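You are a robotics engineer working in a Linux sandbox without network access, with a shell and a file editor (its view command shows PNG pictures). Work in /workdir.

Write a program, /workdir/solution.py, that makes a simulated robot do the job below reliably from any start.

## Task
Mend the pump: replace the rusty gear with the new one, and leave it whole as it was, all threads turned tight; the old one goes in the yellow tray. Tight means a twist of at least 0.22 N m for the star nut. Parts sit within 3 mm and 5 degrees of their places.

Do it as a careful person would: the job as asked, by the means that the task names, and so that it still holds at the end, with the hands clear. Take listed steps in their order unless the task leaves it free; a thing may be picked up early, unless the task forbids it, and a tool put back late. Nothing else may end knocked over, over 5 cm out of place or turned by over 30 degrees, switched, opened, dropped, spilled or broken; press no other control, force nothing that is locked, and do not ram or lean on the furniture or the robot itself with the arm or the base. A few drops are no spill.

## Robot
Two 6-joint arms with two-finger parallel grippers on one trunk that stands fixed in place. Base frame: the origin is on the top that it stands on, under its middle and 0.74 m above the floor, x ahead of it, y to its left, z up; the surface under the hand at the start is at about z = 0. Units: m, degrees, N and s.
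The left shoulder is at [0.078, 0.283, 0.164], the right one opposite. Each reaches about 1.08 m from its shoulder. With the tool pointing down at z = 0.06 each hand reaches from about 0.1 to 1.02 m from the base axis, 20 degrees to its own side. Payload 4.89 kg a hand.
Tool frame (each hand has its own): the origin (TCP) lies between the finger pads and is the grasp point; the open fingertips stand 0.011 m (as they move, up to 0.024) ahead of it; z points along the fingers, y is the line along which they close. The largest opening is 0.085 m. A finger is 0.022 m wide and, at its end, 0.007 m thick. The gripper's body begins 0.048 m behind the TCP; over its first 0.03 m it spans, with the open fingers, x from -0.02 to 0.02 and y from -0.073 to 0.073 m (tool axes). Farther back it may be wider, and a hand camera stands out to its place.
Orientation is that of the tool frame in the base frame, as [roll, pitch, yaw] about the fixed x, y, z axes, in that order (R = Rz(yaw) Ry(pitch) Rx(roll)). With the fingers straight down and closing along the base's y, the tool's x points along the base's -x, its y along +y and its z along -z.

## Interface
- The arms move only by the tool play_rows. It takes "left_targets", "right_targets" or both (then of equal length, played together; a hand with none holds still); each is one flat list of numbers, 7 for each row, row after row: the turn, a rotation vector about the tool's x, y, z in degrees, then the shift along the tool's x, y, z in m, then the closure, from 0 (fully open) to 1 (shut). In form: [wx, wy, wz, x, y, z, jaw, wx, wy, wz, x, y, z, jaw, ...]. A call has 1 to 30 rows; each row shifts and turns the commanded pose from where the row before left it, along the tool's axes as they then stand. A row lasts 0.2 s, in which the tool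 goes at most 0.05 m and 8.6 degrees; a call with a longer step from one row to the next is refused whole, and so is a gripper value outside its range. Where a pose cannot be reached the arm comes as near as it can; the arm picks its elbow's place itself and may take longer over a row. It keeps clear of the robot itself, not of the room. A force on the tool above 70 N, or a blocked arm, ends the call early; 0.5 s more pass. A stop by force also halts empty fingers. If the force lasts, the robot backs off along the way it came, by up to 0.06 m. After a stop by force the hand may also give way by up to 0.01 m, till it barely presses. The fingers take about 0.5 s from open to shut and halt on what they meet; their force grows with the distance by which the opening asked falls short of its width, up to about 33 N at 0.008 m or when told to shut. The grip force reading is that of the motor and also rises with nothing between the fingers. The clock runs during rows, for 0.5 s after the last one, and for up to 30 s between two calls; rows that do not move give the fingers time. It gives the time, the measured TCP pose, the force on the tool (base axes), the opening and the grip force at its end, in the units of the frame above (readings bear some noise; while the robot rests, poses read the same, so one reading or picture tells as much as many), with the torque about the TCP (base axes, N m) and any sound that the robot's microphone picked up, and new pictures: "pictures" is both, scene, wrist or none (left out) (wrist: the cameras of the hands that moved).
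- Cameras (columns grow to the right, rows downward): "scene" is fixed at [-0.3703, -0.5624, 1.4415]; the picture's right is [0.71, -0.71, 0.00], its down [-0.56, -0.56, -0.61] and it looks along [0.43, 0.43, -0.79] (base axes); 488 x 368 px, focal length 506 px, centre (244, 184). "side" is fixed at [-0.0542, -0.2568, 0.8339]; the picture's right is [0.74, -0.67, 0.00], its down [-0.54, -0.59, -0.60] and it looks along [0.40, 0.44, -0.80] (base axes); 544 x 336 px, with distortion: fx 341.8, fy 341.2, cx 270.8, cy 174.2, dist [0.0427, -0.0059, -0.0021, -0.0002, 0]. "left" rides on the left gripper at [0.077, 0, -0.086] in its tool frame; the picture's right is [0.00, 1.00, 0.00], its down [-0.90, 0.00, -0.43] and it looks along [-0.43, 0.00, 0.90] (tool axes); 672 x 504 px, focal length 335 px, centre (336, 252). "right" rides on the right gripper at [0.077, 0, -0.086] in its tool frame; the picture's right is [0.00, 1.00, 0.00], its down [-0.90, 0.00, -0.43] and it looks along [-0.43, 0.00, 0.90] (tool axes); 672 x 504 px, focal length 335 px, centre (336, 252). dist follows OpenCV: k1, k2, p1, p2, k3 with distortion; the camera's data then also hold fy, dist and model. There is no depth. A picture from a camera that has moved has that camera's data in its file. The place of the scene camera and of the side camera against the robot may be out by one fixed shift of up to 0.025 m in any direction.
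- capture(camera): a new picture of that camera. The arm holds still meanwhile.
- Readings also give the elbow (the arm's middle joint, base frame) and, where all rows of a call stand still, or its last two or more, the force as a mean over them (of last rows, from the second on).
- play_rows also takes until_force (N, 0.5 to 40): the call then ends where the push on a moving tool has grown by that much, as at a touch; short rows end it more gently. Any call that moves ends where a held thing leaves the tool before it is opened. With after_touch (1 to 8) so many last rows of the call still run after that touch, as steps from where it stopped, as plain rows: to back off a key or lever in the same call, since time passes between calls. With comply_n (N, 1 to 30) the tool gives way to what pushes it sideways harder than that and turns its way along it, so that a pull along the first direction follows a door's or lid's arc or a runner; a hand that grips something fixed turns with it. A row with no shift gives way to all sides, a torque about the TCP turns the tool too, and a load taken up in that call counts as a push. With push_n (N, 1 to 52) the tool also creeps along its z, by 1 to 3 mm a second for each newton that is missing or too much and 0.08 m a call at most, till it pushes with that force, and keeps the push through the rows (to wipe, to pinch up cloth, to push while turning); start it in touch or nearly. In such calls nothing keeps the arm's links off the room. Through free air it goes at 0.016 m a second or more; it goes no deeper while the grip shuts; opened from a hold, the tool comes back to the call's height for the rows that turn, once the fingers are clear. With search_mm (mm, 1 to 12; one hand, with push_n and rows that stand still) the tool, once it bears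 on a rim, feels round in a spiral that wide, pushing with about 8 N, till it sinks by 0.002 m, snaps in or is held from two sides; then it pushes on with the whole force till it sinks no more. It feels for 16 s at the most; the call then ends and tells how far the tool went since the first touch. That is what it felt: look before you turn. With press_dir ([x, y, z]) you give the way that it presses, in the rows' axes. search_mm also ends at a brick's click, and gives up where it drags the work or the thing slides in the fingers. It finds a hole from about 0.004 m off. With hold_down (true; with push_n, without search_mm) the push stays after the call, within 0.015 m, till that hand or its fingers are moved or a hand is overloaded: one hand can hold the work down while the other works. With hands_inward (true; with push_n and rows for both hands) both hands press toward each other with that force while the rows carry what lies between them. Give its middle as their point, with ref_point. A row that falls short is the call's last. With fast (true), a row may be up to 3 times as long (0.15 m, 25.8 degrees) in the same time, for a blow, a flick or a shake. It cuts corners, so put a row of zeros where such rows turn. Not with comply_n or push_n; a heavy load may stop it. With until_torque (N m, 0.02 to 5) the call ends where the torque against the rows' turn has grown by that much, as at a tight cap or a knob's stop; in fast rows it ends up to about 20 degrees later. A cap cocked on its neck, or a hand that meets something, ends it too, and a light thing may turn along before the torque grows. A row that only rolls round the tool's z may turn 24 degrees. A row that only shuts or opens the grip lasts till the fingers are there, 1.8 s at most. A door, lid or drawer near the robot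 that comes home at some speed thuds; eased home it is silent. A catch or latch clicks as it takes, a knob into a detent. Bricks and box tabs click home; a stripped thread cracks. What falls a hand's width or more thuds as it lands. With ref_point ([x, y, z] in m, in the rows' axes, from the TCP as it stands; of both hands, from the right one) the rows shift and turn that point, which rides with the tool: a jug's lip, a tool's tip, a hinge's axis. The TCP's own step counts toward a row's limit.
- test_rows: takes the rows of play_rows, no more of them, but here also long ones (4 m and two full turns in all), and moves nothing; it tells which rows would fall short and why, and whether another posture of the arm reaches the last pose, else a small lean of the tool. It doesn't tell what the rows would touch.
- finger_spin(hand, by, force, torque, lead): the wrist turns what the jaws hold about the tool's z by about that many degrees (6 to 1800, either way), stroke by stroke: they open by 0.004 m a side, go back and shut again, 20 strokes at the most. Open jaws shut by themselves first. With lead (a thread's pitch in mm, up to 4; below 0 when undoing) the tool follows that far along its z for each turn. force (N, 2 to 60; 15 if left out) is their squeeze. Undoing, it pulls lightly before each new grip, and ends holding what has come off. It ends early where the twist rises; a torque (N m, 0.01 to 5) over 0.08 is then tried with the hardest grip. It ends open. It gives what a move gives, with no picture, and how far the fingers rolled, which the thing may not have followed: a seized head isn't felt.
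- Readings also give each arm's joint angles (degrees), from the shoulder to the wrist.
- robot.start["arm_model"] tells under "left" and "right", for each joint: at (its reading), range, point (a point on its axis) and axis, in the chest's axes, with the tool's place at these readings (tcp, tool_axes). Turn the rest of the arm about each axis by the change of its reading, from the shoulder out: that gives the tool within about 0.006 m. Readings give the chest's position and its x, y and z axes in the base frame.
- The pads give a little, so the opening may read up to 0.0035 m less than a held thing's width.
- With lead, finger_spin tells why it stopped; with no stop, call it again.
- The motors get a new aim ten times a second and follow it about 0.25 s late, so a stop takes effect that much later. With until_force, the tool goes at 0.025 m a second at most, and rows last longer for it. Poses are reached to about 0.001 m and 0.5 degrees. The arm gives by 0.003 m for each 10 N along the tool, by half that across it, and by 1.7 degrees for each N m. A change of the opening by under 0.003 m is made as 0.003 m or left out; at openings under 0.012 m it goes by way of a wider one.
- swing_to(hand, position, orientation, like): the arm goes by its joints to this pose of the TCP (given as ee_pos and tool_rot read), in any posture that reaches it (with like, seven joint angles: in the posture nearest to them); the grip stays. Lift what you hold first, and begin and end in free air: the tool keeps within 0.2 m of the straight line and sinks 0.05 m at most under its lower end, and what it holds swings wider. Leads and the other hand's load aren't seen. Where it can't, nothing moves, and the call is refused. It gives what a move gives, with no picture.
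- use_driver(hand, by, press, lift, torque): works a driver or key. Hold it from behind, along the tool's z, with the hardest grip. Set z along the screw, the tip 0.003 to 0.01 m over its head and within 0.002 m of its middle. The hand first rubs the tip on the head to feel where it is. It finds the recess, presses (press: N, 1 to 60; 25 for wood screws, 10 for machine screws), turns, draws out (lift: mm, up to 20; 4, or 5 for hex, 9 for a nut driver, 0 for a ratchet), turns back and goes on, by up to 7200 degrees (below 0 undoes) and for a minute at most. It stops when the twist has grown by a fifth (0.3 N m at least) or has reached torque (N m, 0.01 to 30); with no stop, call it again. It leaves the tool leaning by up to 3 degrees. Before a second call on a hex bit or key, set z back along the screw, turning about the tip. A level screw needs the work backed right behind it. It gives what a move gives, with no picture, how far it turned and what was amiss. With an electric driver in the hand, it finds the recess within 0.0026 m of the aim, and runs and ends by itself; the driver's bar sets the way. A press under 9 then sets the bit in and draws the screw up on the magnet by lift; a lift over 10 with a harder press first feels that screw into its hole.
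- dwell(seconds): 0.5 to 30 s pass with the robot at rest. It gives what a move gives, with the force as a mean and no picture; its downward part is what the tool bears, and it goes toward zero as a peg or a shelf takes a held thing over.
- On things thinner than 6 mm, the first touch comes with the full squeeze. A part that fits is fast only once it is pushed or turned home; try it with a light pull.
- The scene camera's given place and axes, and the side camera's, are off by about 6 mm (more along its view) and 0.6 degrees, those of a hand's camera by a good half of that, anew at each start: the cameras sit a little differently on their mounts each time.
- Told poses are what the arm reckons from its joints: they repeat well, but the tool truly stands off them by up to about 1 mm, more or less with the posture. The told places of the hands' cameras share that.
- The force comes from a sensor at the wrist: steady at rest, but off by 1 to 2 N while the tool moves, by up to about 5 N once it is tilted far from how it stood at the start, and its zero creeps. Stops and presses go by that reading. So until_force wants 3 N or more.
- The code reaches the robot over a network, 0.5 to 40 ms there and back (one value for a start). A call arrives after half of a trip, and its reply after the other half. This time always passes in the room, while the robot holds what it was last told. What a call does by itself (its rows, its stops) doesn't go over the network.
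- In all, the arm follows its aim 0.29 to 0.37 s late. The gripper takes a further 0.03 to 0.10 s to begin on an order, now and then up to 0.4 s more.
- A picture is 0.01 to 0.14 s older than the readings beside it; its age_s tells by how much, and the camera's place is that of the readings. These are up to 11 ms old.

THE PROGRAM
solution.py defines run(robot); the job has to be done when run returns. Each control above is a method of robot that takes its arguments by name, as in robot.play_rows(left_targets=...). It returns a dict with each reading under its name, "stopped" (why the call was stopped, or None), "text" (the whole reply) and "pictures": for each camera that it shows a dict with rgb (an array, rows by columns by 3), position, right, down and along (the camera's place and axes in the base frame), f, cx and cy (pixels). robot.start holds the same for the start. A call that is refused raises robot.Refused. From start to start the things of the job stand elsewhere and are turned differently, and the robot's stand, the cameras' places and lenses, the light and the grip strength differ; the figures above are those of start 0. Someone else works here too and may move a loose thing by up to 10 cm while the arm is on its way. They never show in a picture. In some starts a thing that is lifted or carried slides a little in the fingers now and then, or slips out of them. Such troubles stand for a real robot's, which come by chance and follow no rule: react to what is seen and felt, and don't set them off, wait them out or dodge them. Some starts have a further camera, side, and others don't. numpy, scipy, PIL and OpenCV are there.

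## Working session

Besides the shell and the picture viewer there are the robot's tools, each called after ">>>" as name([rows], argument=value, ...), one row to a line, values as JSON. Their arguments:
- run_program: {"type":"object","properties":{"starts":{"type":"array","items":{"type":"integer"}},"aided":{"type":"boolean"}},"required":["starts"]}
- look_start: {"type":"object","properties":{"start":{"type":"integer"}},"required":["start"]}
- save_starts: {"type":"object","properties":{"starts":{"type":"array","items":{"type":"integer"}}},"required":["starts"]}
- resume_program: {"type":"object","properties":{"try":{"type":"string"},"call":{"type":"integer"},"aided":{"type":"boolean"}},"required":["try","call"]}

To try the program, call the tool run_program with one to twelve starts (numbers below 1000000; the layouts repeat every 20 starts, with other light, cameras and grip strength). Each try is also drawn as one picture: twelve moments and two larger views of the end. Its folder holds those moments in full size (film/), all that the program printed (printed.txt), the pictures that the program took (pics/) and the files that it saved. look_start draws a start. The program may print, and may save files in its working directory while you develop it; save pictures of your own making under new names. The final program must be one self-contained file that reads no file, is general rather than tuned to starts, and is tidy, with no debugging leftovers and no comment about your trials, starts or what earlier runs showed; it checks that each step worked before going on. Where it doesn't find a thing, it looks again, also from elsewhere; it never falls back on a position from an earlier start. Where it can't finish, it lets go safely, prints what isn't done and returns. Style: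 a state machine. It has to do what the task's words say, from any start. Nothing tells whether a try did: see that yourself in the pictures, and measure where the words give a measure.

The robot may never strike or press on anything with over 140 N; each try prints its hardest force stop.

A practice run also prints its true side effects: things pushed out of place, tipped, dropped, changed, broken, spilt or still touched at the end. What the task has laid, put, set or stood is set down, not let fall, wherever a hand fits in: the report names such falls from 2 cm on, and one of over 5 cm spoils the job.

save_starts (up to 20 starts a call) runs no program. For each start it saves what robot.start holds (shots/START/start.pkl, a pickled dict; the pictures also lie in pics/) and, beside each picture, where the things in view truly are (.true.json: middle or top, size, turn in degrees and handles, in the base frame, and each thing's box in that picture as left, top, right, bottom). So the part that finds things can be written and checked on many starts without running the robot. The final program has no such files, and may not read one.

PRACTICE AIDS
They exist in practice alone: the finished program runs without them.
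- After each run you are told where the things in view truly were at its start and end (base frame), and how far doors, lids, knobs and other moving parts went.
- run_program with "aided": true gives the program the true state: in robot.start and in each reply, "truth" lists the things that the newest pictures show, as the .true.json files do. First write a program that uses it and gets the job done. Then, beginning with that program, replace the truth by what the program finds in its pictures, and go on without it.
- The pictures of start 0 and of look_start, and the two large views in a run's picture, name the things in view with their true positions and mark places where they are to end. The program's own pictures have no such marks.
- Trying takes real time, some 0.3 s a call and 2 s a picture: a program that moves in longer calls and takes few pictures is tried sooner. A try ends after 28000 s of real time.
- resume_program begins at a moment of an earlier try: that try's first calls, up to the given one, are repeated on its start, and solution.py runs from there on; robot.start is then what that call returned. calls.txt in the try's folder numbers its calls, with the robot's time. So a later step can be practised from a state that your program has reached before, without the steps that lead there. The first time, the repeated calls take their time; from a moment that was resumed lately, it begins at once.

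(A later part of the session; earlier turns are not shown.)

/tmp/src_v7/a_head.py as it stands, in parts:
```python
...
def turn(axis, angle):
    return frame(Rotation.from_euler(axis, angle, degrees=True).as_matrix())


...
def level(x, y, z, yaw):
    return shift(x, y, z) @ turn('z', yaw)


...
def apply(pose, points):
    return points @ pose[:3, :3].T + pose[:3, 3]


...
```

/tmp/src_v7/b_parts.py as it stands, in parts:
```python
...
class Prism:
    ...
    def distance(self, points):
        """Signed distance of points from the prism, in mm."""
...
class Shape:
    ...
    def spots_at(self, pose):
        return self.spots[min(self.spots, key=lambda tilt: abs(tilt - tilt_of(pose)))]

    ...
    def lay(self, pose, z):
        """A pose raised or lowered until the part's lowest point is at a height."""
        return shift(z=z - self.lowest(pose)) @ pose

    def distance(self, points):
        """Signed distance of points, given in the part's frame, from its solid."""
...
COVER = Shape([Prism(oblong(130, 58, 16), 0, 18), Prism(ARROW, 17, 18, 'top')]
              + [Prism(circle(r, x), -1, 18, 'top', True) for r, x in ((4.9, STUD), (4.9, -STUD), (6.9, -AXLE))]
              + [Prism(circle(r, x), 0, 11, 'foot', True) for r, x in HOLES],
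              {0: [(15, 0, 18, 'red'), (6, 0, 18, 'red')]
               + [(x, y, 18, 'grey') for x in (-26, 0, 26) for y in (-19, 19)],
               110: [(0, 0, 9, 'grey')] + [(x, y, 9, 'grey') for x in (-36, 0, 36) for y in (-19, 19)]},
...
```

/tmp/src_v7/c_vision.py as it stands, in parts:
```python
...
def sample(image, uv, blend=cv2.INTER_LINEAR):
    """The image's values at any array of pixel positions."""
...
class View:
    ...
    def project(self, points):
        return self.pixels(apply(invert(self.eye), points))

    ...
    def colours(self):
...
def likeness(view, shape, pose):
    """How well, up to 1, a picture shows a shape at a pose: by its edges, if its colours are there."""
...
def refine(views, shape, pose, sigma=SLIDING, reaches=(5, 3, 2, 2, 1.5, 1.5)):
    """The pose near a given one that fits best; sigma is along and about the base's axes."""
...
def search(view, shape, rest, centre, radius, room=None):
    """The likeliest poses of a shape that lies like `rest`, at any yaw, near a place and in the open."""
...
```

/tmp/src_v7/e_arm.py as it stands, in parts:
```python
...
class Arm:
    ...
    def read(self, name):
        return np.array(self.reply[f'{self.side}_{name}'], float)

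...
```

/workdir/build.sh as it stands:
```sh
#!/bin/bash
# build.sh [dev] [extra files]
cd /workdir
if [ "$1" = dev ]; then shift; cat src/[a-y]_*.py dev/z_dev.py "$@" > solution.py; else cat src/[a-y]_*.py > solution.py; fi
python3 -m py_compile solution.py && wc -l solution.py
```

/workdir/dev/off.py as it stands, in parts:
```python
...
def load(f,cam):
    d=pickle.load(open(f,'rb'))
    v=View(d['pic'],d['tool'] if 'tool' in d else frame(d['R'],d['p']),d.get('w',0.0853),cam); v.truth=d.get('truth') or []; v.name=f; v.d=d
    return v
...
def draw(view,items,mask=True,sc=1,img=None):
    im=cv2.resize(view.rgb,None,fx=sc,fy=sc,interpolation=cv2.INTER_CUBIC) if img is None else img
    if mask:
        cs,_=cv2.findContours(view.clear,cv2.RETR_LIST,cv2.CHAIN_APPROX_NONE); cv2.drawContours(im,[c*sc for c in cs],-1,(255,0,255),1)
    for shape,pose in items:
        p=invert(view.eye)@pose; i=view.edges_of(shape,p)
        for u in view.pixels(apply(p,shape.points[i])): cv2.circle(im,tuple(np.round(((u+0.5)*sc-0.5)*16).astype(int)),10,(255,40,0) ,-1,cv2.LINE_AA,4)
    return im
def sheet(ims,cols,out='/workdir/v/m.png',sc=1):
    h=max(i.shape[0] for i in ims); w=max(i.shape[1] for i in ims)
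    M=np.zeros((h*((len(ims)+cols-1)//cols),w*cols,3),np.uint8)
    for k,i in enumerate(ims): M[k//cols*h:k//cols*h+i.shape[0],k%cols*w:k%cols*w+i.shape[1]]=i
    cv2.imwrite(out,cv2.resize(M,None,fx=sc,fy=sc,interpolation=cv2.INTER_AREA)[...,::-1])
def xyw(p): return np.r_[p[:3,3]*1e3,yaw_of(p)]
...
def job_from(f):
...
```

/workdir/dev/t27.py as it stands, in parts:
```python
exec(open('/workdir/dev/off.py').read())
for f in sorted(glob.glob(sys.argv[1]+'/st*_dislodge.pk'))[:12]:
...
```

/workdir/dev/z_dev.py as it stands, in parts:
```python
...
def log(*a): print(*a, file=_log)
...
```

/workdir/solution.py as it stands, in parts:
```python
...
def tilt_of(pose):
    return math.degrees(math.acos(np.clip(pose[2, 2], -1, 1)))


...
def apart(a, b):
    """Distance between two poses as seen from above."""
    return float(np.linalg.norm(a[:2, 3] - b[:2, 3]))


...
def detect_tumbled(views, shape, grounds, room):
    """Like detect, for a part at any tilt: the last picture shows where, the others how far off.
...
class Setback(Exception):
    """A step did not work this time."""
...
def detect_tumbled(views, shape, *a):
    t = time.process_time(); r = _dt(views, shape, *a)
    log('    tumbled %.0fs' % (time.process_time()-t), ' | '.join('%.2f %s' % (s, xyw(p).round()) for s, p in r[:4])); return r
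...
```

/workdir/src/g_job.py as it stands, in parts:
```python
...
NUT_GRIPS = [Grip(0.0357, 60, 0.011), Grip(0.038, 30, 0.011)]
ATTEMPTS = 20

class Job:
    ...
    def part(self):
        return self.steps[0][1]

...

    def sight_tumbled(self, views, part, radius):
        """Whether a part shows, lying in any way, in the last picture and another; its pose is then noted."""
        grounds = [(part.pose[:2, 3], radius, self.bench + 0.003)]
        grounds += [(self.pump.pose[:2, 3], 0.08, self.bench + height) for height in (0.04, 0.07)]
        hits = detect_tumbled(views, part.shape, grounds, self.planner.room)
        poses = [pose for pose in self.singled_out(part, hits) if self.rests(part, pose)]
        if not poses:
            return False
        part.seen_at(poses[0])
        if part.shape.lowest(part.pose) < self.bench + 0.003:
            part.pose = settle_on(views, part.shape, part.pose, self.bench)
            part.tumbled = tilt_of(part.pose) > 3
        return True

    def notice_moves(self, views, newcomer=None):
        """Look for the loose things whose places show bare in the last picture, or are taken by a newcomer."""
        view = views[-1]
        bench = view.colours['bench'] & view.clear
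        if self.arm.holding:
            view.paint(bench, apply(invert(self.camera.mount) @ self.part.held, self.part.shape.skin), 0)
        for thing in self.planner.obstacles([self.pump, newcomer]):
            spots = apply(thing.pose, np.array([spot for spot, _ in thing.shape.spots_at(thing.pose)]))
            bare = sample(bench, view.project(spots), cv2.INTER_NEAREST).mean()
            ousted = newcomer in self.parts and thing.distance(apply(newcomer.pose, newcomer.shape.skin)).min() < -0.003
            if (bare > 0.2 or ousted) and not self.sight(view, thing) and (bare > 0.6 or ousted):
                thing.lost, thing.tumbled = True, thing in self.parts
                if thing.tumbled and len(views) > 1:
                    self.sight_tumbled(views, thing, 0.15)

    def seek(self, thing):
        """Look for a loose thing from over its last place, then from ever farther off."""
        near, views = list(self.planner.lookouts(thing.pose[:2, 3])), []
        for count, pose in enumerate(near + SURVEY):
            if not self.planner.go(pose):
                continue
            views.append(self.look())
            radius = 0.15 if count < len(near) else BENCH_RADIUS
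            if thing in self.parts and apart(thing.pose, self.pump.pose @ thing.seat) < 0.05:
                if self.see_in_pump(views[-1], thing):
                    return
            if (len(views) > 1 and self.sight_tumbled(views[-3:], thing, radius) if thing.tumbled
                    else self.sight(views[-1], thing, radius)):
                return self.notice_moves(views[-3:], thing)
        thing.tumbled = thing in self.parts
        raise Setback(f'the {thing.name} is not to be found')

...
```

>>> run_program(starts=[161,162,163,164,167,168,169,170,173,176,178,179], aided=true)

```text
start 161: the program ran to its end; ended at 1418 s after 1043 calls; force stops 0; side effects: none; picture: runs/046_start161/film.png
truly, at the start (base frame, m): drive gear middle [0.145, 0.168, 0.063], turned -90.0 degrees; new gear middle [0.175, -0.064, 0.02], turned 48.0 degrees; bearing plate middle [0.145, 0.15, 0.055], turned -90.0 degrees; pump cover middle [0.145, 0.15, 0.069], turned -90.0 degrees; star nut middle [0.145, 0.201, 0.089], turned -90.0 degrees; star nut middle [0.145, 0.099, 0.089], turned -90.0 degrees; yellow tray top [0.165, -0.21, 0.004], turned -90.0 degrees; repair tool box lid middle [0.489, -0.28, 0.167], turned to -0.0 degrees (shut 0.0, open 105.0); leaflet middle [0.388, 0.226, 0.133], turned -91.0 degrees; repair tool box middle [0.49, -0.28, 0.062], turned -90.0 degrees
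truly, at the end (base frame, m): drive gear middle [0.145, 0.168, 0.063], turned -91.0 degrees; new gear middle [0.145, 0.132, 0.05], turned 45.0 degrees; bearing plate middle [0.146, 0.15, 0.055], turned -90.0 degrees; pump cover middle [0.145, 0.151, 0.069], turned -90.0 degrees; star nut middle [0.145, 0.201, 0.089], turned -58.0 degrees; star nut middle [0.145, 0.099, 0.089], turned -119.0 degrees; rusty gear middle [0.189, -0.188, 0.024], turned -75.0 degrees; yellow tray top [0.165, -0.21, 0.004], turned -90.0 degrees; worn parts tray middle [0.165, -0.21, 0.013], turned -90.0 degrees; repair tool box lid middle [0.489, -0.28, 0.167], turned to -0.0 degrees (shut 0.0, open 105.0); repair tool box middle [0.49, -0.28, 0.062], turned -90.0 degrees
truly, parts that move: repair tool box lid turns from 0 (shut) to 105 (open) degrees: -0 at the start, -0 to -0 on the way, -0 at the end
park: the rear star nut slipped out of the fingers
park: the rear star nut slipped out of the fingers
park: the rear star nut slipped out of the fingers
park: the rear star nut slipped out of the fingers
reach: the fingers cannot get at the rear star nut
lift: the cover slipped out of the fingers
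park: the bearing plate slipped out of the fingers
grasp: the bearing plate is no longer where it was
reach: the fingers cannot get at the bearing plate
reach: the fingers cannot get at the bearing plate
discard: the rusty gear slipped out of the fingers
The pump is mended and the rusty gear is in the tray.

start 162: the program ran to its end; ended at 1383 s after 683 calls; force stops 0; side effects: none; picture: runs/046_start162/film.png
truly, at the start (base frame, m): drive gear middle [0.195, 0.168, 0.063], turned -90.0 degrees; new gear middle [0.05, 0.134, 0.02], turned 25.0 degrees; bearing plate middle [0.195, 0.15, 0.055], turned -90.0 degrees; pump cover middle [0.195, 0.15, 0.069], turned -90.0 degrees; star nut middle [0.195, 0.201, 0.089], turned -90.0 degrees; star nut middle [0.195, 0.099, 0.089], turned -90.0 degrees; yellow tray top [0.215, -0.21, 0.004], turned -90.0 degrees; repair tool box lid middle [0.539, -0.28, 0.167], turned to -0.0 degrees (shut 0.0, open 105.0); repair tool box middle [0.54, -0.28, 0.062], turned -90.0 degrees; leaflet middle [0.436, 0.271, 0.133], turned -98.0 degrees
truly, at the end (base frame, m): drive gear middle [0.195, 0.168, 0.063], turned -91.0 degrees; bearing plate middle [0.195, 0.15, 0.055], turned -90.0 degrees; pump cover middle [0.195, 0.15, 0.069], turned -90.0 degrees; star nut middle [0.195, 0.201, 0.089], turned 119.0 degrees; star nut middle [0.195, 0.099, 0.089], turned 179.0 degrees; rusty gear middle [0.214, -0.21, 0.024], turned -75.0 degrees; yellow tray top [0.215, -0.21, 0.004], turned -90.0 degrees; worn parts tray middle [0.215, -0.21, 0.013], turned -90.0 degrees; repair tool box lid middle [0.539, -0.28, 0.167], turned to -0.0 degrees (shut 0.0, open 105.0); repair tool box middle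 [0.54, -0.28, 0.062], turned -90.0 degrees
truly, parts that move: repair tool box lid turns from 0 (shut) to 105 (open) degrees: -0 at the start, -0 to -0 on the way, -0 at the end
park: the front star nut slipped out of the fingers
park: the rear star nut slipped out of the fingers
reach: the fingers cannot get at the rear star nut
lift: the bearing plate slipped out of the fingers
fit: the new gear slipped out of the fingers
offer_nut: the rear star nut slipped out of the fingers
offer_nut: the rear star nut slipped out of the fingers
offer_nut: the rear star nut slipped out of the fingers
The pump is mended and the rusty gear is in the tray.

start 163: the program ran to its end; ended at 1220 s after 683 calls; force stops 0; side effects: op worn was dropped, not set down; op bearing was dropped, not set down; picture: runs/046_start163/film.png
truly, at the start (base frame, m): drive gear middle [0.195, 0.168, 0.063], turned -90.0 degrees; new gear middle [0.059, 0.118, 0.02], turned -6.0 degrees; bearing plate middle [0.195, 0.15, 0.055], turned -90.0 degrees; pump cover middle [0.195, 0.15, 0.069], turned -90.0 degrees; star nut middle [0.195, 0.201, 0.089], turned -90.0 degrees; star nut middle [0.195, 0.099, 0.089], turned -90.0 degrees; yellow tray top [0.215, -0.21, 0.004], turned -90.0 degrees; repair tool box lid middle [0.539, -0.28, 0.167], turned to -0.0 degrees (shut 0.0, open 105.0); repair tool box middle [0.54, -0.28, 0.062], turned -90.0 degrees; worn parts tray middle [0.215, -0.21, 0.013], turned -90.0 degrees
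truly, at the end (base frame, m): drive gear middle [0.195, 0.168, 0.063], turned -91.0 degrees; new gear middle [0.195, 0.132, 0.05], turned -45.0 degrees; bearing plate middle [0.195, 0.149, 0.055], turned -90.0 degrees; pump cover middle [0.195, 0.15, 0.069], turned -90.0 degrees; star nut middle [0.195, 0.201, 0.089], turned -178.0 degrees; star nut middle [0.195, 0.099, 0.089], turned 122.0 degrees; rusty gear middle [0.215, -0.211, 0.024], turned -45.0 degrees; yellow tray top [0.215, -0.21, 0.004], turned -90.0 degrees; worn parts tray middle [0.215, -0.21, 0.013], turned -90.0 degrees; repair tool box lid middle [0.539, -0.28, 0.167], turned to -0.0 degrees (shut 0.0, open 105.0); repair tool box middle [0.54, -0.28, 0.062], turned -90.0 degrees; leaflet middle [0.379, 0.161, 0.133], turned -82.0 degrees
truly, parts that move: repair tool box lid turns from 0 (shut) to 105 (open) degrees: -0 at the start, -0 to -0 on the way, -0 at the end
park: the cover slipped out of the fingers
lift: the bearing plate slipped out of the fingers
park: the bearing plate slipped out of the fingers
discard: the rusty gear slipped out of the fingers
reach: the fingers cannot get at the rusty gear
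grasp: the front star nut is no longer where it was
reach: the fingers cannot get at the rusty gear
discard: the rusty gear slipped out of the fingers
fit: the bearing plate slipped out of the fingers
The pump is mended and the rusty gear is in the tray.

start 164: the program ran to its end; ended at 1176 s after 674 calls; force stops 0; side effects: none; picture: runs/046_start164/film.png
truly, at the start (base frame, m): drive gear middle [0.245, 0.118, 0.063], turned -90.0 degrees; new gear middle [0.368, 0.074, 0.02], turned -41.0 degrees; bearing plate middle [0.245, 0.1, 0.055], turned -90.0 degrees; pump cover middle [0.245, 0.1, 0.069], turned -90.0 degrees; star nut middle [0.245, 0.151, 0.089], turned -90.0 degrees; star nut middle [0.245, 0.049, 0.089], turned -90.0 degrees; yellow tray top [0.301, -0.129, 0.004], turned -82.0 degrees; leaflet middle [0.525, 0.19, 0.133], turned -92.0 degrees; repair tool box lid middle [0.589, -0.33, 0.167], turned to -0.0 degrees (shut 0.0, open 105.0); repair tool box middle [0.59, -0.33, 0.062], turned -90.0 degrees; worn parts tray middle [0.301, -0.129, 0.013], turned -82.0 degrees
truly, at the end (base frame, m): drive gear middle [0.245, 0.118, 0.063], turned -93.0 degrees; new gear middle [0.245, 0.082, 0.05], turned 15.0 degrees; bearing plate middle [0.245, 0.1, 0.055], turned -90.0 degrees; pump cover middle [0.245, 0.1, 0.069], turned -90.0 degrees; star nut middle [0.245, 0.151, 0.089], turned 62.0 degrees; star nut middle [0.245, 0.049, 0.089], turned -62.0 degrees; rusty gear middle [0.3, -0.13, 0.024], turned -75.0 degrees; yellow tray top [0.301, -0.129, 0.004], turned -82.0 degrees; worn parts tray middle [0.301, -0.129, 0.013], turned -82.0 degrees; repair tool box lid middle [0.589, -0.33, 0.167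], turned to -0.0 degrees (shut 0.0, open 105.0); repair tool box middle [0.59, -0.33, 0.062], turned -90.0 degrees; leaflet middle [0.525, 0.19, 0.133], turned -92.0 degrees
truly, parts that move: repair tool box lid turns from 0 (shut) to 105 (open) degrees: -0 at the start, -0 to -0 on the way, -0 at the end
park: the front star nut slipped out of the fingers
park: the rear star nut slipped out of the fingers
park: the rear star nut slipped out of the fingers
reach: the fingers cannot get at the rear star nut
park: the rear star nut slipped out of the fingers
park: the rear star nut slipped out of the fingers
grasp: the rear star nut is no longer where it was
lift: the cover slipped out of the fingers
The pump is mended and the rusty gear is in the tray.

start 167: the program ran to its end; ended at 1195 s after 675 calls; force stops 0; side effects: op worn was dropped, not set down; picture: runs/046_start167/film.png
truly, at the start (base frame, m): drive gear middle [0.145, 0.118, 0.063], turned -90.0 degrees; new gear middle [0.237, 0.123, 0.02], turned -62.0 degrees; bearing plate middle [0.145, 0.1, 0.055], turned -90.0 degrees; pump cover middle [0.145, 0.1, 0.069], turned -90.0 degrees; star nut middle [0.145, 0.151, 0.089], turned -90.0 degrees; star nut middle [0.145, 0.049, 0.089], turned -90.0 degrees; yellow tray top [0.165, -0.26, 0.004], turned -90.0 degrees; leaflet middle [0.436, 0.135, 0.133], turned -86.0 degrees; repair tool box lid middle [0.489, -0.33, 0.167], turned to -0.0 degrees (shut 0.0, open 105.0); repair tool box middle [0.49, -0.33, 0.062], turned -90.0 degrees
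truly, at the end (base frame, m): drive gear middle [0.145, 0.118, 0.063], turned -90.0 degrees; new gear middle [0.145, 0.082, 0.05], turned -15.0 degrees; bearing plate middle [0.145, 0.1, 0.055], turned -90.0 degrees; pump cover middle [0.145, 0.1, 0.069], turned -90.0 degrees; star nut middle [0.145, 0.151, 0.089], turned 180.0 degrees; star nut middle [0.145, 0.049, 0.089], turned 120.0 degrees; rusty gear middle [0.165, -0.258, 0.024], turned -81.0 degrees; yellow tray top [0.165, -0.26, 0.004], turned -90.0 degrees; worn parts tray middle [0.165, -0.26, 0.013], turned -90.0 degrees; repair tool box lid middle [0.489, -0.33, 0.167], turned to -0.0 degrees (shut 0.0, open 105.0); repair tool box middle [0.49, -0.33, 0.062], turned -90.0 degrees
truly, parts that move: repair tool box lid turns from 0 (shut) to 105 (open) degrees: -0 at the start, -0 to -0 on the way, -0 at the end
discard: the rusty gear slipped out of the fingers
offer_nut: the front star nut slipped out of the fingers
grasp: the front star nut is no longer where it was
offer_nut: the front star nut slipped out of the fingers
The pump is mended and the rusty gear is in the tray.

start 168: the program ran to its end; ended at 7271 s after 897 calls; force stops 0; side effects: none; picture: runs/046_start168/film.png
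truly, at the start (base frame, m): new gear middle [0.163, 0.058, 0.02], turned -17.0 degrees; bearing plate middle [0.295, 0.15, 0.055], turned -90.0 degrees; pump cover middle [0.295, 0.15, 0.069], turned -90.0 degrees; star nut middle [0.295, 0.201, 0.089], turned -90.0 degrees; star nut middle [0.295, 0.099, 0.089], turned -90.0 degrees; yellow tray top [0.315, -0.21, 0.004], turned -90.0 degrees; repair tool box lid middle [0.639, -0.28, 0.167], turned to -0.0 degrees (shut 0.0, open 105.0); leaflet middle [0.506, 0.219, 0.133], turned -110.0 degrees; worn parts tray middle [0.315, -0.21, 0.013], turned -90.0 degrees; repair tool box middle [0.64, -0.28, 0.062], turned -90.0 degrees
truly, at the end (base frame, m): drive gear middle [0.295, 0.168, 0.063], turned -90.0 degrees; new gear middle [0.163, 0.058, 0.02], turned -17.0 degrees; bearing plate middle [0.295, 0.151, 0.055], turned -90.0 degrees; pump cover middle [0.383, 0.067, 0.009], turned -90.0 degrees; star nut middle [0.235, 0.015, 0.011], turned -30.0 degrees; star nut middle [0.175, 0.135, 0.011], turned 90.0 degrees; rusty gear middle [0.294, 0.132, 0.05], turned -75.0 degrees; yellow tray top [0.315, -0.21, 0.004], turned -90.0 degrees; repair tool box lid middle [0.639, -0.28, 0.167], turned to -0.0 degrees (shut 0.0, open 105.0); repair tool box middle [0.64, -0.28, 0.062], turned -90.0 degrees; worn parts tray middle [0.315, -0.21, 0.013], turned -90.0 degrees
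truly, parts that move: repair tool box lid turns from 0 (shut) to 105 (open) degrees: -0 at the start, -0 to -0 on the way, -0 at the end
park: the cover slipped out of the fingers
reach: the fingers cannot get at the cover
find: the cover is not to be found
find: the cover is not to be found
find: the cover is not to be found
find: the cover is not to be found
find: the cover is not to be found
find: the cover is not to be found
find: the cover is not to be found
find: the cover is not to be found
find: the cover is not to be found
find: the cover is not to be found
find: the cover is not to be found
find: the cover is not to be found
find: the cover is not to be found
find: the cover is not to be found
find: the cover is not to be found
find: the cover is not to be found
find: the cover is not to be found
find: the cover is not to be found
Not done: take off the cover, take off the bearing plate, discard the rusty gear, fit the new gear, fit the bearing plate, fit the cover, fit the front star nut, tighten the front star nut, fit the rear star nut, tighten the rear star nut

start 169: the program ran to its end; ended at 960 s after 644 calls; force stops 0; side effects: none; picture: runs/046_start169/film.png
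truly, at the start (base frame, m): drive gear middle [0.195, 0.168, 0.063], turned -90.0 degrees; new gear middle [0.261, 0.291, 0.02], turned -74.0 degrees; bearing plate middle [0.195, 0.15, 0.055], turned -90.0 degrees; pump cover middle [0.195, 0.15, 0.069], turned -90.0 degrees; star nut middle [0.195, 0.201, 0.089], turned -90.0 degrees; star nut middle [0.195, 0.099, 0.089], turned -90.0 degrees; yellow tray top [0.215, -0.21, 0.004], turned -90.0 degrees; leaflet middle [0.444, 0.171, 0.133], turned -86.0 degrees; repair tool box lid middle [0.539, -0.28, 0.167], turned to -0.0 degrees (shut 0.0, open 105.0); worn parts tray middle [0.215, -0.21, 0.013], turned -90.0 degrees
truly, at the end (base frame, m): drive gear middle [0.195, 0.168, 0.063], turned -93.0 degrees; new gear middle [0.195, 0.132, 0.05], turned -75.0 degrees; bearing plate middle [0.195, 0.15, 0.055], turned -90.0 degrees; pump cover middle [0.195, 0.15, 0.069], turned -90.0 degrees; star nut middle [0.195, 0.201, 0.089], turned -121.0 degrees; star nut middle [0.195, 0.099, 0.089], turned -123.0 degrees; rusty gear middle [0.213, -0.211, 0.024], turned -74.0 degrees; yellow tray top [0.215, -0.21, 0.004], turned -90.0 degrees; worn parts tray middle [0.215, -0.21, 0.013], turned -90.0 degrees; repair tool box lid middle [0.539, -0.28, 0.167], turned to -0.0 degrees (shut 0.0, open 105.0); repair tool box middle [0.54, -0.28, 0.062], turned -90.0 degrees
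truly, parts that move: repair tool box lid turns from 0 (shut) to 105 (open) degrees: -0 at the start, -0 to -0 on the way, -0 at the end
park: the bearing plate slipped out of the fingers
lift: the rusty gear slipped out of the fingers
grasp: the new gear is no longer where it was
fit: the bearing plate slipped out of the fingers
offer_nut: the rear star nut slipped out of the fingers
The pump is mended and the rusty gear is in the tray.

start 170: the program ran to its end; ended at 835 s after 458 calls; force stops 0; side effects: none; picture: runs/046_start170/film.png
truly, at the start (base frame, m): drive gear middle [0.195, 0.068, 0.063], turned -90.0 degrees; new gear middle [0.25, -0.141, 0.02], turned -119.0 degrees; bearing plate middle [0.195, 0.05, 0.055], turned -90.0 degrees; pump cover middle [0.195, 0.05, 0.069], turned -90.0 degrees; star nut middle [0.195, 0.101, 0.089], turned -90.0 degrees; star nut middle [0.195, -0.001, 0.089], turned -90.0 degrees; yellow tray top [0.215, -0.31, 0.004], turned -90.0 degrees; repair tool box lid middle [0.539, -0.38, 0.167], turned to -0.0 degrees (shut 0.0, open 105.0); repair tool box middle [0.54, -0.38, 0.062], turned -90.0 degrees; leaflet middle [0.457, 0.101, 0.133], turned -89.0 degrees
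truly, at the end (base frame, m): drive gear middle [0.195, 0.068, 0.063], turned -90.0 degrees; bearing plate middle [0.195, 0.05, 0.055], turned -90.0 degrees; pump cover middle [0.195, 0.05, 0.069], turned -90.0 degrees; star nut middle [0.195, 0.101, 0.089], turned -121.0 degrees; star nut middle [0.195, -0.001, 0.089], turned 59.0 degrees; rusty gear middle [0.218, -0.307, 0.024], turned -85.0 degrees; yellow tray top [0.215, -0.31, 0.004], turned -90.0 degrees; worn parts tray middle [0.215, -0.31, 0.013], turned -90.0 degrees; repair tool box lid middle [0.539, -0.38, 0.167], turned to -0.0 degrees (shut 0.0, open 105.0); repair tool box middle [0.54, -0.38, 0.062], turned -90.0 degrees
truly, parts that move: repair tool box lid turns from 0 (shut) to 105 (open) degrees: -0 at the start, -0 to -0 on the way, -0 at the end
park: the cover slipped out of the fingers
The pump is mended and the rusty gear is in the tray.

start 173: the program ran to its end; ended at 1106 s after 576 calls; force stops 0; side effects: none; picture: runs/046_start173/film.png
truly, at the start (base frame, m): drive gear middle [0.245, 0.118, 0.063], turned -90.0 degrees; new gear middle [0.144, 0.037, 0.02], turned 105.0 degrees; bearing plate middle [0.245, 0.1, 0.055], turned -90.0 degrees; pump cover middle [0.245, 0.1, 0.069], turned -90.0 degrees; star nut middle [0.245, 0.151, 0.089], turned -90.0 degrees; star nut middle [0.245, 0.049, 0.089], turned -90.0 degrees; yellow tray top [0.265, -0.26, 0.004], turned -90.0 degrees; repair tool box lid middle [0.589, -0.33, 0.167], turned to -0.0 degrees (shut 0.0, open 105.0); leaflet middle [0.522, 0.175, 0.133], turned -91.0 degrees; repair tool box middle [0.59, -0.33, 0.062], turned -90.0 degrees; worn parts tray middle [0.265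, -0.26, 0.013], turned -90.0 degrees
truly, at the end (base frame, m): drive gear middle [0.245, 0.118, 0.063], turned -91.0 degrees; new gear middle [0.245, 0.082, 0.05], turned 135.0 degrees; bearing plate middle [0.245, 0.1, 0.055], turned -90.0 degrees; pump cover middle [0.245, 0.1, 0.069], turned -90.0 degrees; star nut middle [0.245, 0.151, 0.089], turned 62.0 degrees; star nut middle [0.245, 0.049, 0.089], turned -119.0 degrees; rusty gear middle [0.264, -0.261, 0.024], turned -75.0 degrees; yellow tray top [0.265, -0.26, 0.004], turned -90.0 degrees; worn parts tray middle [0.265, -0.26, 0.013], turned -90.0 degrees; repair tool box lid middle [0.589, -0.33, 0.167], turned to -0.0 degrees (shut 0.0, open 105.0); repair tool box middle [0.59, -0.33, 0.062], turned -90.0 degrees
truly, parts that move: repair tool box lid turns from 0 (shut) to 105 (open) degrees: -0 at the start, -0 to -0 on the way, -0 at the end
park: the rear star nut slipped out of the fingers
fit: the new gear slipped out of the fingers
fit: the bearing plate slipped out of the fingers
fit: the bearing plate slipped out of the fingers
reach: the fingers cannot get at the bearing plate
offer_nut: the rear star nut slipped out of the fingers
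recover: the rear star nut slipped out of the fingers
The pump is mended and the rusty gear is in the tray.

start 176: the program ran to its end; ended at 913 s after 503 calls; force stops 0; side effects: none; picture: runs/046_start176/film.png
truly, at the start (base frame, m): new gear middle [0.265, -0.014, 0.02], turned 123.0 degrees; bearing plate middle [0.195, 0.15, 0.055], turned -90.0 degrees; pump cover middle [0.195, 0.15, 0.069], turned -90.0 degrees; star nut middle [0.195, 0.201, 0.089], turned -90.0 degrees; star nut middle [0.195, 0.099, 0.089], turned -90.0 degrees; yellow tray top [0.215, -0.21, 0.004], turned -90.0 degrees; leaflet middle [0.457, 0.265, 0.133], turned -82.0 degrees; repair tool box lid middle [0.539, -0.28, 0.167], turned to -0.0 degrees (shut 0.0, open 105.0); repair tool box middle [0.54, -0.28, 0.062], turned -90.0 degrees
truly, at the end (base frame, m): drive gear middle [0.195, 0.168, 0.063], turned -90.0 degrees; new gear middle [0.195, 0.132, 0.05], turned 135.0 degrees; bearing plate middle [0.195, 0.15, 0.055], turned -90.0 degrees; pump cover middle [0.195, 0.15, 0.069], turned -90.0 degrees; star nut middle [0.195, 0.201, 0.089], turned 59.0 degrees; star nut middle [0.195, 0.099, 0.089], turned -122.0 degrees; rusty gear middle [0.214, -0.211, 0.024], turned -75.0 degrees; yellow tray top [0.215, -0.21, 0.004], turned -90.0 degrees; worn parts tray middle [0.215, -0.21, 0.013], turned -90.0 degrees; repair tool box lid middle [0.539, -0.28, 0.167], turned to -0.0 degrees (shut 0.0, open 105.0); repair tool box middle [0.54, -0.28, 0.062], turned -90.0 degrees
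truly, parts that move: repair tool box lid turns from 0 (shut) to 105 (open) degrees: -0 at the start, -0 to -0 on the way, -0 at the end
fit: the bearing plate slipped out of the fingers
fit: the bearing plate slipped out of the fingers
reach: the fingers cannot get at the bearing plate
The pump is mended and the rusty gear is in the tray.

start 178: the program ran to its end; ended at 1186 s after 565 calls; force stops 0; side effects: none; picture: runs/046_start178/film.png
truly, at the start (base frame, m): drive gear middle [0.245, 0.118, 0.063], turned -90.0 degrees; new gear middle [0.21, 0.214, 0.02], turned 141.0 degrees; bearing plate middle [0.245, 0.1, 0.055], turned -90.0 degrees; pump cover middle [0.245, 0.1, 0.069], turned -90.0 degrees; star nut middle [0.245, 0.151, 0.089], turned -90.0 degrees; star nut middle [0.245, 0.049, 0.089], turned -90.0 degrees; yellow tray top [0.265, -0.26, 0.004], turned -90.0 degrees; repair tool box lid middle [0.589, -0.33, 0.167], turned to -0.0 degrees (shut 0.0, open 105.0); leaflet middle [0.509, 0.238, 0.133], turned -91.0 degrees; repair tool box middle [0.59, -0.33, 0.062], turned -90.0 degrees; worn parts tray middle [0.265, -0.26, 0.013], turned -90.0 degrees
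truly, at the end (base frame, m): drive gear middle [0.245, 0.118, 0.063], turned -91.0 degrees; new gear middle [0.245, 0.082, 0.05], turned 135.0 degrees; bearing plate middle [0.245, 0.101, 0.055], turned -90.0 degrees; pump cover middle [0.245, 0.101, 0.069], turned -90.0 degrees; star nut middle [0.245, 0.151, 0.089], turned -61.0 degrees; star nut middle [0.245, 0.049, 0.089], turned 122.0 degrees; rusty gear middle [0.263, -0.261, 0.024], turned -75.0 degrees; yellow tray top [0.265, -0.26, 0.004], turned -90.0 degrees; worn parts tray middle [0.265, -0.26, 0.013], turned -90.0 degrees; repair tool box lid middle [0.589, -0.33, 0.167], turned to -0.0 degrees (shut 0.0, open 105.0); repair tool box middle [0.59, -0.33, 0.062], turned -90.0 degrees
truly, parts that move: repair tool box lid turns from 0 (shut) to 105 (open) degrees: -0 at the start, -0 to -0 on the way, -0 at the end
park: the front star nut slipped out of the fingers
park: the rear star nut slipped out of the fingers
lift: the cover slipped out of the fingers
lift: the cover slipped out of the fingers
park: the bearing plate slipped out of the fingers
offer_nut: the front star nut slipped out of the fingers
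The pump is mended and the rusty gear is in the tray.

start 179: the program ran to its end; ended at 2582 s after 650 calls; force stops 0; side effects: none; picture: runs/046_start179/film.png
truly, at the start (base frame, m): drive gear middle [0.245, 0.118, 0.063], turned -90.0 degrees; new gear middle [0.144, 0.004, 0.02], turned -122.0 degrees; bearing plate middle [0.245, 0.1, 0.055], turned -90.0 degrees; pump cover middle [0.245, 0.1, 0.069], turned -90.0 degrees; star nut middle [0.245, 0.151, 0.089], turned -90.0 degrees; star nut middle [0.245, 0.049, 0.089], turned -90.0 degrees; yellow tray top [0.265, -0.26, 0.004], turned -90.0 degrees; repair tool box lid middle [0.589, -0.33, 0.167], turned to -0.0 degrees (shut 0.0, open 105.0); leaflet middle [0.429, 0.17, 0.133], turned -82.0 degrees; repair tool box middle [0.59, -0.33, 0.062], turned -90.0 degrees; worn parts tray middle [0.265, -0.26, 0.013], turned -90.0 degrees
truly, at the end (base frame, m): drive gear middle [0.245, 0.118, 0.063], turned -92.0 degrees; new gear middle [0.267, 0.086, 0.06], turned 12.0 degrees; bearing plate middle [0.14, -0.11, 0.005], turned -45.0 degrees; pump cover middle [0.11, 0.13, 0.009], turned -90.0 degrees; star nut middle [0.29, -0.035, 0.011], turned 150.0 degrees; star nut middle [0.2, -0.034, 0.011], turned -30.0 degrees; rusty gear middle [0.264, -0.26, 0.024], turned -75.0 degrees; yellow tray top [0.265, -0.26, 0.004], turned -90.0 degrees; worn parts tray middle [0.265, -0.26, 0.013], turned -90.0 degrees
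truly, parts that move: repair tool box lid turns from 0 (shut) to 105 (open) degrees: -0 at the start, -0 to -0 on the way, -0 at the end
park: the cover slipped out of the fingers
fit: the new gear slipped out of the fingers
reach: the fingers cannot get at the new gear
reach: the fingers cannot get at the new gear
reach: the fingers cannot get at the new gear
reach: the fingers cannot get at the new gear
reach: the fingers cannot get at the new gear
reach: the fingers cannot get at the new gear
reach: the fingers cannot get at the new gear
reach: the fingers cannot get at the new gear
reach: the fingers cannot get at the new gear
reach: the fingers cannot get at the new gear
reach: the fingers cannot get at the new gear
reach: the fingers cannot get at the new gear
reach: the fingers cannot get at the new gear
reach: the fingers cannot get at the new gear
reach: the fingers cannot get at the new gear
reach: the fingers cannot get at the new gear
reach: the fingers cannot get at the new gear
reach: the fingers cannot get at the new gear
reach: the fingers cannot get at the new gear
Not done: fit the new gear, fit the bearing plate, fit the cover, fit the front star nut, tighten the front star nut, fit the rear star nut, tighten the rear star nut
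```

```bash
cd /workdir; nproc; ./build.sh; grep "^END" runs/046_*/log.txt | cut -c10-; for s in 163 167; do grep -A9 "^DROP.*\(rusty\|bearing\)" runs/046_start$s/log.txt | grep "^DROP\|see_in_pump .* True\|sight_tumbled" | cut -c1-150; done; echo 168; grep -v "play\|look\|see_in_pump" runs/046_start168/log.txt | sed -n '/^DROP/,$p' | head -24 | cut -c1-190; echo 179; grep -v "look\|see_in_pump" runs/046_start179/log.txt | sed -n '/^DROP.*new gear/,$p' | grep "^==\|sight_tumbled\|push_n" | head -22 | cut -c1-170
```

```text
2
1769 solution.py
start161/log.txt:END real 3252 cpu 427 clock 1418
start162/log.txt:END real 2831 cpu 409 clock 1383
start163/log.txt:END real 2527 cpu 224 clock 1220
start164/log.txt:END real 2615 cpu 324 clock 1176
start167/log.txt:END real 2521 cpu 247 clock 1195
start168/log.txt:END real 20486 cpu 13880 clock 7271
start169/log.txt:END real 1999 cpu 139 clock 960
start170/log.txt:END real 1615 cpu 82 clock 835
start173/log.txt:END real 2203 cpu 231 clock 1106
start176/log.txt:END real 1722 cpu 106 clock 912
start178/log.txt:END real 2355 cpu 299 clock 1186
start179/log.txt:END real 4802 cpu 1784 clock 2582
DROP 2 bearing plate [194.9 150.1  83.2 -89.9   0. ]
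    see_in_pump bearing plate True [194.9 150.2  49.7 -89.8   0. ] 0.81 true [0.195, 0.15, 0.055] -90.0 0
DROP 3 bearing plate [118.3 -30.3 268.8 -89.8   0.1]
DROP 4 rusty gear [206.1 -67.1 114.8 -90.1   0.2]
DROP 5 rusty gear [ 215.1 -209.8   63.1  -60.3    0.2]
DROP 6 bearing plate [   0.5 -129.6  186.1    5.4    0.4]
DROP 1 rusty gear [ 164.3 -260.9   94.9  -90.1   15.2]
168
DROP 1 cover [ 301.9   44.9  116.2 -134.9    0.2]
!!  Slipped  [302.4  44.9 138.9 -81.8 179.8]
== recover ('take off', 'cover')  clock 325 real 577 cpu 30 call 191
== find ('take off', 'cover')  clock 327 real 579 cpu 30 call 193
    tumbled 18s 0.38 [383.  30.  18. 158. 179.] | 0.38 [383.  30.  19. 110. 179.] | 0.37 [383.  29.  18.  11. 180.] | 0.26 [375.  54.   6.  89.  93.]
    sight_tumbled cover False True [ 301.9   44.9    0.2 -134.9    0.2] mid [301.9  44.9   9.2] true [0.383, 0.067, 0.009] -90.0 180
    tumbled 30s 0.38 [383.  30.  19. 158. 179.] | 0.38 [383.  29.  18.  54. 180.] | 0.37 [384.  31.  16. -98. 176.] | 0.32 [363.  72.  54.  88. 170.]
    sight_tumbled cover False True [ 301.9   44.9    0.2 -134.9    0.2] mid [301.9  44.9   9.2] true [0.383, 0.067, 0.009] -90.0 180
    tumbled 24s 0.38 [383.  29.  18.  83. 179.] | 0.38 [ 383.   29.   19. -180.  179.] | 0.38 [ 383.   29.   19. -137.  179.] | 0.29 [379.  56.  27. 128. 153.]
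    sight_tumbled cover False True [ 301.9   44.9    0.2 -134.9    0.2] mid [301.9  44.9   9.2] true [0.383, 0.067, 0.009] -90.0 180
    tumbled 32s 0.38 [383.  29.  19.  46. 179.] | 0.37 [ 383.   30.   17. -120.  177.] | 0.36 [384.  29.  10. -67. 162.] | 0.33 [382. 104.  24.  78. 172.]
    sight_tumbled cover False True [ 301.9   44.9    0.2 -134.9    0.2] mid [301.9  44.9   9.2] true [0.383, 0.067, 0.009] -90.0 180
    tumbled 36s 0.62 [523.  16.  29. 172. 101.] | 0.42 [368.  89.  45. -89. 100.] | 0.40 [383.  30.  20. -90. 179.] | 0.40 [351.  84.  42. -91.  80.]
    sight_tumbled cover True True [ 525.6   13.7   41.3 -177.1  101. ] mid [524.3   5.   39.6] true [0.383, 0.067, 0.009] -90.0 180
== reach ('take off', 'cover')  clock 460 real 1086 cpu 173 call 211
!!  Setback the fingers cannot get at the cover [440.2 -29.6 409.5  89.8 165. ]
== recover ('take off', 'cover')  clock 460 real 1086 cpu 174 call 211
== find ('take off', 'cover')  clock 492 real 1115 cpu 174 call 213
    tumbled 26s 0.32 [599.  58.   4. 175. 179.] | 0.26 [599.  55.   9. -88. 169.] | 0.23 [556.  27.  10. 169. 165.] | 0.22 [386.  48.  28.  85. 153.]
    sight_tumbled cover False True [ 525.6   13.7   41.3 -177.1  101. ] mid [524.3   5.   39.6] true [0.383, 0.067, 0.009] -90.0 180
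    tumbled 53s 0.39 [381.  32.  13. -22. 176.] | 0.38 [ 384.   31.   21. -105.  174.] | 0.38 [380.  32.  12. -74. 168.] | 0.32 [402.  35.  64. 138. 150.]
    sight_tumbled cover False True [ 525.6   13.7   41.3 -177.1  101. ] mid [524.3   5.   39.6] true [0.383, 0.067, 0.009] -90.0 180
    tumbled 71s 0.49 [799. 117.  58. 110. 136.] | 0.40 [ 383.   30.   19. -134.  177.] | 0.39 [382.  31.  16. -32. 177.] | 0.39 [383.  31.  19.  63. 174.]
    sight_tumbled cover False True [ 525.6   13.7   41.3 -177.1  101. ] mid [524.3   5.   39.6] true [0.383, 0.067, 0.009] -90.0 180
179
== recover ('fit', 'new gear')  clock 442 real 813 cpu 70 call 238
== read_teeth ('fit', 'new gear')  clock 445 real 815 cpu 70 call 240
== find ('fit', 'new gear')  clock 447 real 819 cpu 70 call 243
    sight_tumbled new gear True True [244.9  74.6  61.3  12.5  95.5] mid [261.   86.4  59.4] true [0.261, 0.087, 0.061] 40.0 97
== reach ('fit', 'new gear')  clock 452 real 924 cpu 102 call 249
== recover ('fit', 'new gear')  clock 452 real 925 cpu 103 call 249
== read_teeth ('fit', 'new gear')  clock 484 real 948 cpu 103 call 251
== find ('fit', 'new gear')  clock 488 real 954 cpu 103 call 254
    sight_tumbled new gear True True [244.9  74.6  61.4  12.4  96.1] mid [260.9  86.5  59.2] true [0.261, 0.087, 0.061] 40.0 97
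== make_way ('fit', 'new gear')  clock 494 real 1062 cpu 132 call 260
== dislodge ('fit', 'new gear')  clock 494 real 1062 cpu 132 call 260
    play 26 {'until_force': 25, 'push_n': 5, 'press_dir': [1.2246467991473532e-16, -0.0, 1.0]} [335.   85.5  68.1  90.    0.1] e [0. 0. 0.] F [-1.1 -1.   0.3] Mz 0.01 w 0
== find ('fit', 'new gear')  clock 539 real 1108 cpu 133 call 266
    sight_tumbled new gear True True [245.1  74.7  61.4  10.9  98.2] mid [261.2  86.2  58.5] true [0.262, 0.087, 0.061] 42.0 97
== reach ('fit', 'new gear')  clock 545 real 1208 cpu 162 call 272
== recover ('fit', 'new gear')  clock 545 real 1208 cpu 162 call 272
== read_teeth ('fit', 'new gear')  clock 575 real 1233 cpu 162 call 274
== find ('fit', 'new gear')  clock 579 real 1239 cpu 162 call 277
    sight_tumbled new gear True True [246.6  74.8  67.4  13.5  97.7] mid [262.6  86.4  64.7] true [0.262, 0.087, 0.061] 42.0 97
== make_way ('fit', 'new gear')  clock 585 real 1351 cpu 199 call 283
== dislodge ('fit', 'new gear')  clock 585 real 1351 cpu 199 call 283
    play 26 {'until_force': 25, 'push_n': 5, 'press_dir': [1.2246467991473532e-16, -0.0, 1.0]} [336.4  85.6  66.5  90.2   0.3] e [0. 0. 0.] F [-0.6 -1.1  0.8] Mz -0.01 w 
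```

```bash
cd /workdir; cat > /tmp/e7.py <<'E'
exec(open('/workdir/dev/off.py').read())
txt=open('runs/046_start168/log.txt').read(); n=txt[:txt.index('DROP 1')].count('  look ')
job=job_from('runs/046_start168/st193_find.pk')
vs=[load('runs/046_start168/v%03d.pkl'%k,job.camera) for k in (n+1,n+2,n+3)]
true=level(0.383,0.067,0.018,-90)@turn('x',180)
ims=[draw(v,[(COVER,true)]) for v in vs]
for v in vs: print([round(likeness(v,COVER,refine([v],COVER,true@turn('z',a))),2) for a in (0,180)])
txt=open('runs/046_start179/log.txt').read(); m=txt[:txt.index('DROP 2')].count('  look ')
j2=job_from('runs/046_start179/st249_reach.pk')
ims+=[load('runs/046_start179/v%03d.pkl'%k,j2.camera).rgb for k in (m+1,m+2,m+3)]
sheet(ims,3,sc=0.8); print(n,m)
E
timeout 100 python3 /tmp/e7.py; grep "sight_tumbled" runs/046_start179/log.txt | sed 's/.*true//' | uniq -c | tail -12
```

```text
[0.91, 0.91]
[0.91, 0.91]
[0.85, 0.85]
16 35
      1  [0.141, 0.098, 0.009] -58.0 0
      2  [0.261, 0.087, 0.061] 40.0 97
      2  [0.262, 0.087, 0.061] 42.0 97
      2  [0.262, 0.087, 0.061] 42.0 98
      8  [0.262, 0.087, 0.061] 41.0 98
      2  [0.262, 0.087, 0.06] 42.0 98
     46  [0.267, 0.086, 0.06] 12.0 106
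```

View /workdir/v/m.png

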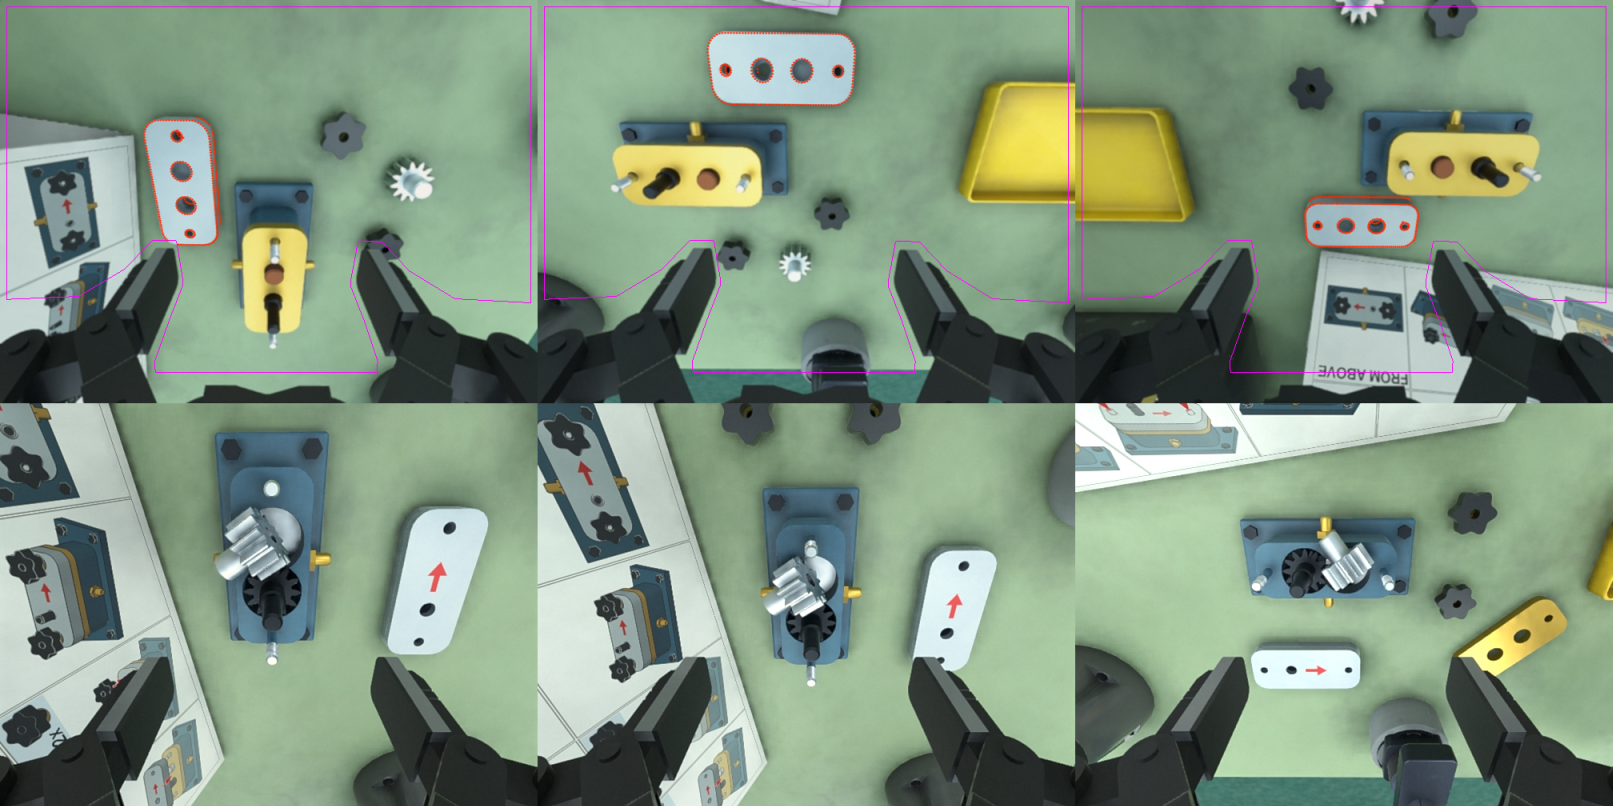

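```bash
cd /workdir; cat > /tmp/e8.py <<'E'
exec(open('/workdir/dev/off.py').read())
job=job_from('runs/046_start168/st193_find.pk')
vs=[load('runs/046_start168/v%03d.pkl'%k,job.camera) for k in (17,18,19)]
true=level(0.383,0.067,0.018,-90)@turn('x',180)
for v in vs:
    spots=COVER.spots_at(true); P=apply(true,np.array([s for s,_ in spots]))
    print('grey',sample(v.colours['grey'],v.project(P),cv2.INTER_NEAREST),'room',job.planner.room.distance(P[:1]),'tone',sample(v.tone,v.project(P[:2])).round(2).tolist())
    t=time.time(); r=search(v,COVER,COVER.lay(turn('y',180),0.003),(0.302,0.045),0.15,job.planner.room)
    print([xyw(p)[:2].round().tolist() for p in r],'%.1fs'%(time.time()-t))
print(repr(COVER.spots[110][:2]))
E
timeout 100 python3 /tmp/e8.py
```

```text
grey [1 1 1 1 1 1 1] room [-0.03] tone [[0.07999999821186066, 0.20999999344348907, 0.3400000035762787], [0.07999999821186066, 0.20000000298023224, 0.3499999940395355]]
[[383.0, 31.0], [364.0, 121.0], [426.0, 19.0]] 1.0s
grey [1 1 1 1 1 1 1] room [-0.03] tone [[0.07000000029802322, 0.2199999988079071, 0.33000001311302185], [0.09000000357627869, 0.20000000298023224, 0.36000001430511475]]
[[383.0, 31.0], [354.0, 97.0]] 0.7s
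grey [1 1 1 1 1 1 1] room [-0.03] tone [[0.05999999865889549, 0.23000000417232513, 0.36000001430511475], [0.07999999821186066, 0.20999999344348907, 0.4099999964237213]]
[[381.0, 33.0], [352.0, 112.0], [416.0, 12.0]] 1.2s
[(array([0.  , 0.  , 0.01]), 'grey'), (array([-0.04, -0.02,  0.01]), 'grey')]
```

```bash
cd /workdir; python3 - <<'E'
p='src/g_job.py'; s=open(p).read()
def rep(a,b):
    global s
    assert s.count(a)==1,a
    s=s.replace(a,b)
rep("def sight_tumbled(self, views, part, radius):","def sight_tumbled(self, views, part, radius, room):")
rep("hits = detect_tumbled(views, part.shape, grounds, self.planner.room)","hits = detect_tumbled(views, part.shape, grounds, room)")
rep("self.sight_tumbled(views, thing, 0.15)","self.sight_tumbled(views, thing, 0.15, self.planner.room)")
rep('''        """Look for a loose thing from over its last place, then from ever farther off."""
''','''        """Look for a loose thing from over its last place, then from ever farther off.

        The later near looks also take in the places that the map counts as solid.
        """
''')
rep('''            if thing in self.parts and apart(thing.pose, self.pump.pose @ thing.seat) < 0.05:
''','''            room = None if 2 <= count < len(near) else self.planner.room
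            if thing in self.parts and apart(thing.pose, self.pump.pose @ thing.seat) < 0.05:
''')
rep("self.sight_tumbled(views[-3:], thing, radius) if","self.sight_tumbled(views[-3:], thing, radius, room) if")
rep('''        thing.tumbled = thing in self.parts
        raise Setback(f'the {thing.name} is not to be found')''','''        self.setbacks += ATTEMPTS / 2 if thing.tumbled else 0
        thing.tumbled = thing in self.parts
        raise Setback(f'the {thing.name} is not to be found')''')
rep("ATTEMPTS = 20","ATTEMPTS = 14")
open(p,'w').write(s)
E
./build.sh; awk 'length>120' solution.py | wc -l; grep -n "sight_tumbled" solution.py; grep -c -i "truth\|pickle\|_log\b" solution.py
cat > /tmp/e9.py <<'E'
exec(open('/workdir/dev/off.py').read())
job=job_from('runs/046_start168/st193_find.pk'); job.cover.tumbled=True
vs=[load('runs/046_start168/v%03d.pkl'%k,job.camera) for k in (17,18,19)]
it=iter(vs); job.look=lambda: next(it); job.planner.go=lambda *a,**k: True
t=time.time(); job.seek(job.cover); print(xyw(job.cover.pose)[:3],tilt_of(job.cover.pose),'%.0fs'%(time.time()-t))
E
timeout 200 python3 /tmp/e9.py; cp -r src /tmp/src_v8
```

```text
1774 solution.py
0
1176:    def sight_tumbled(self, views, part, radius, room):
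1203:                    self.sight_tumbled(views, thing, 0.15, self.planner.room)
1220:            if (len(views) > 1 and self.sight_tumbled(views[-3:], thing, radius, room) if thing.tumbled
0
[383.4   66.74  18.34] 179.76908005974155 75s
```

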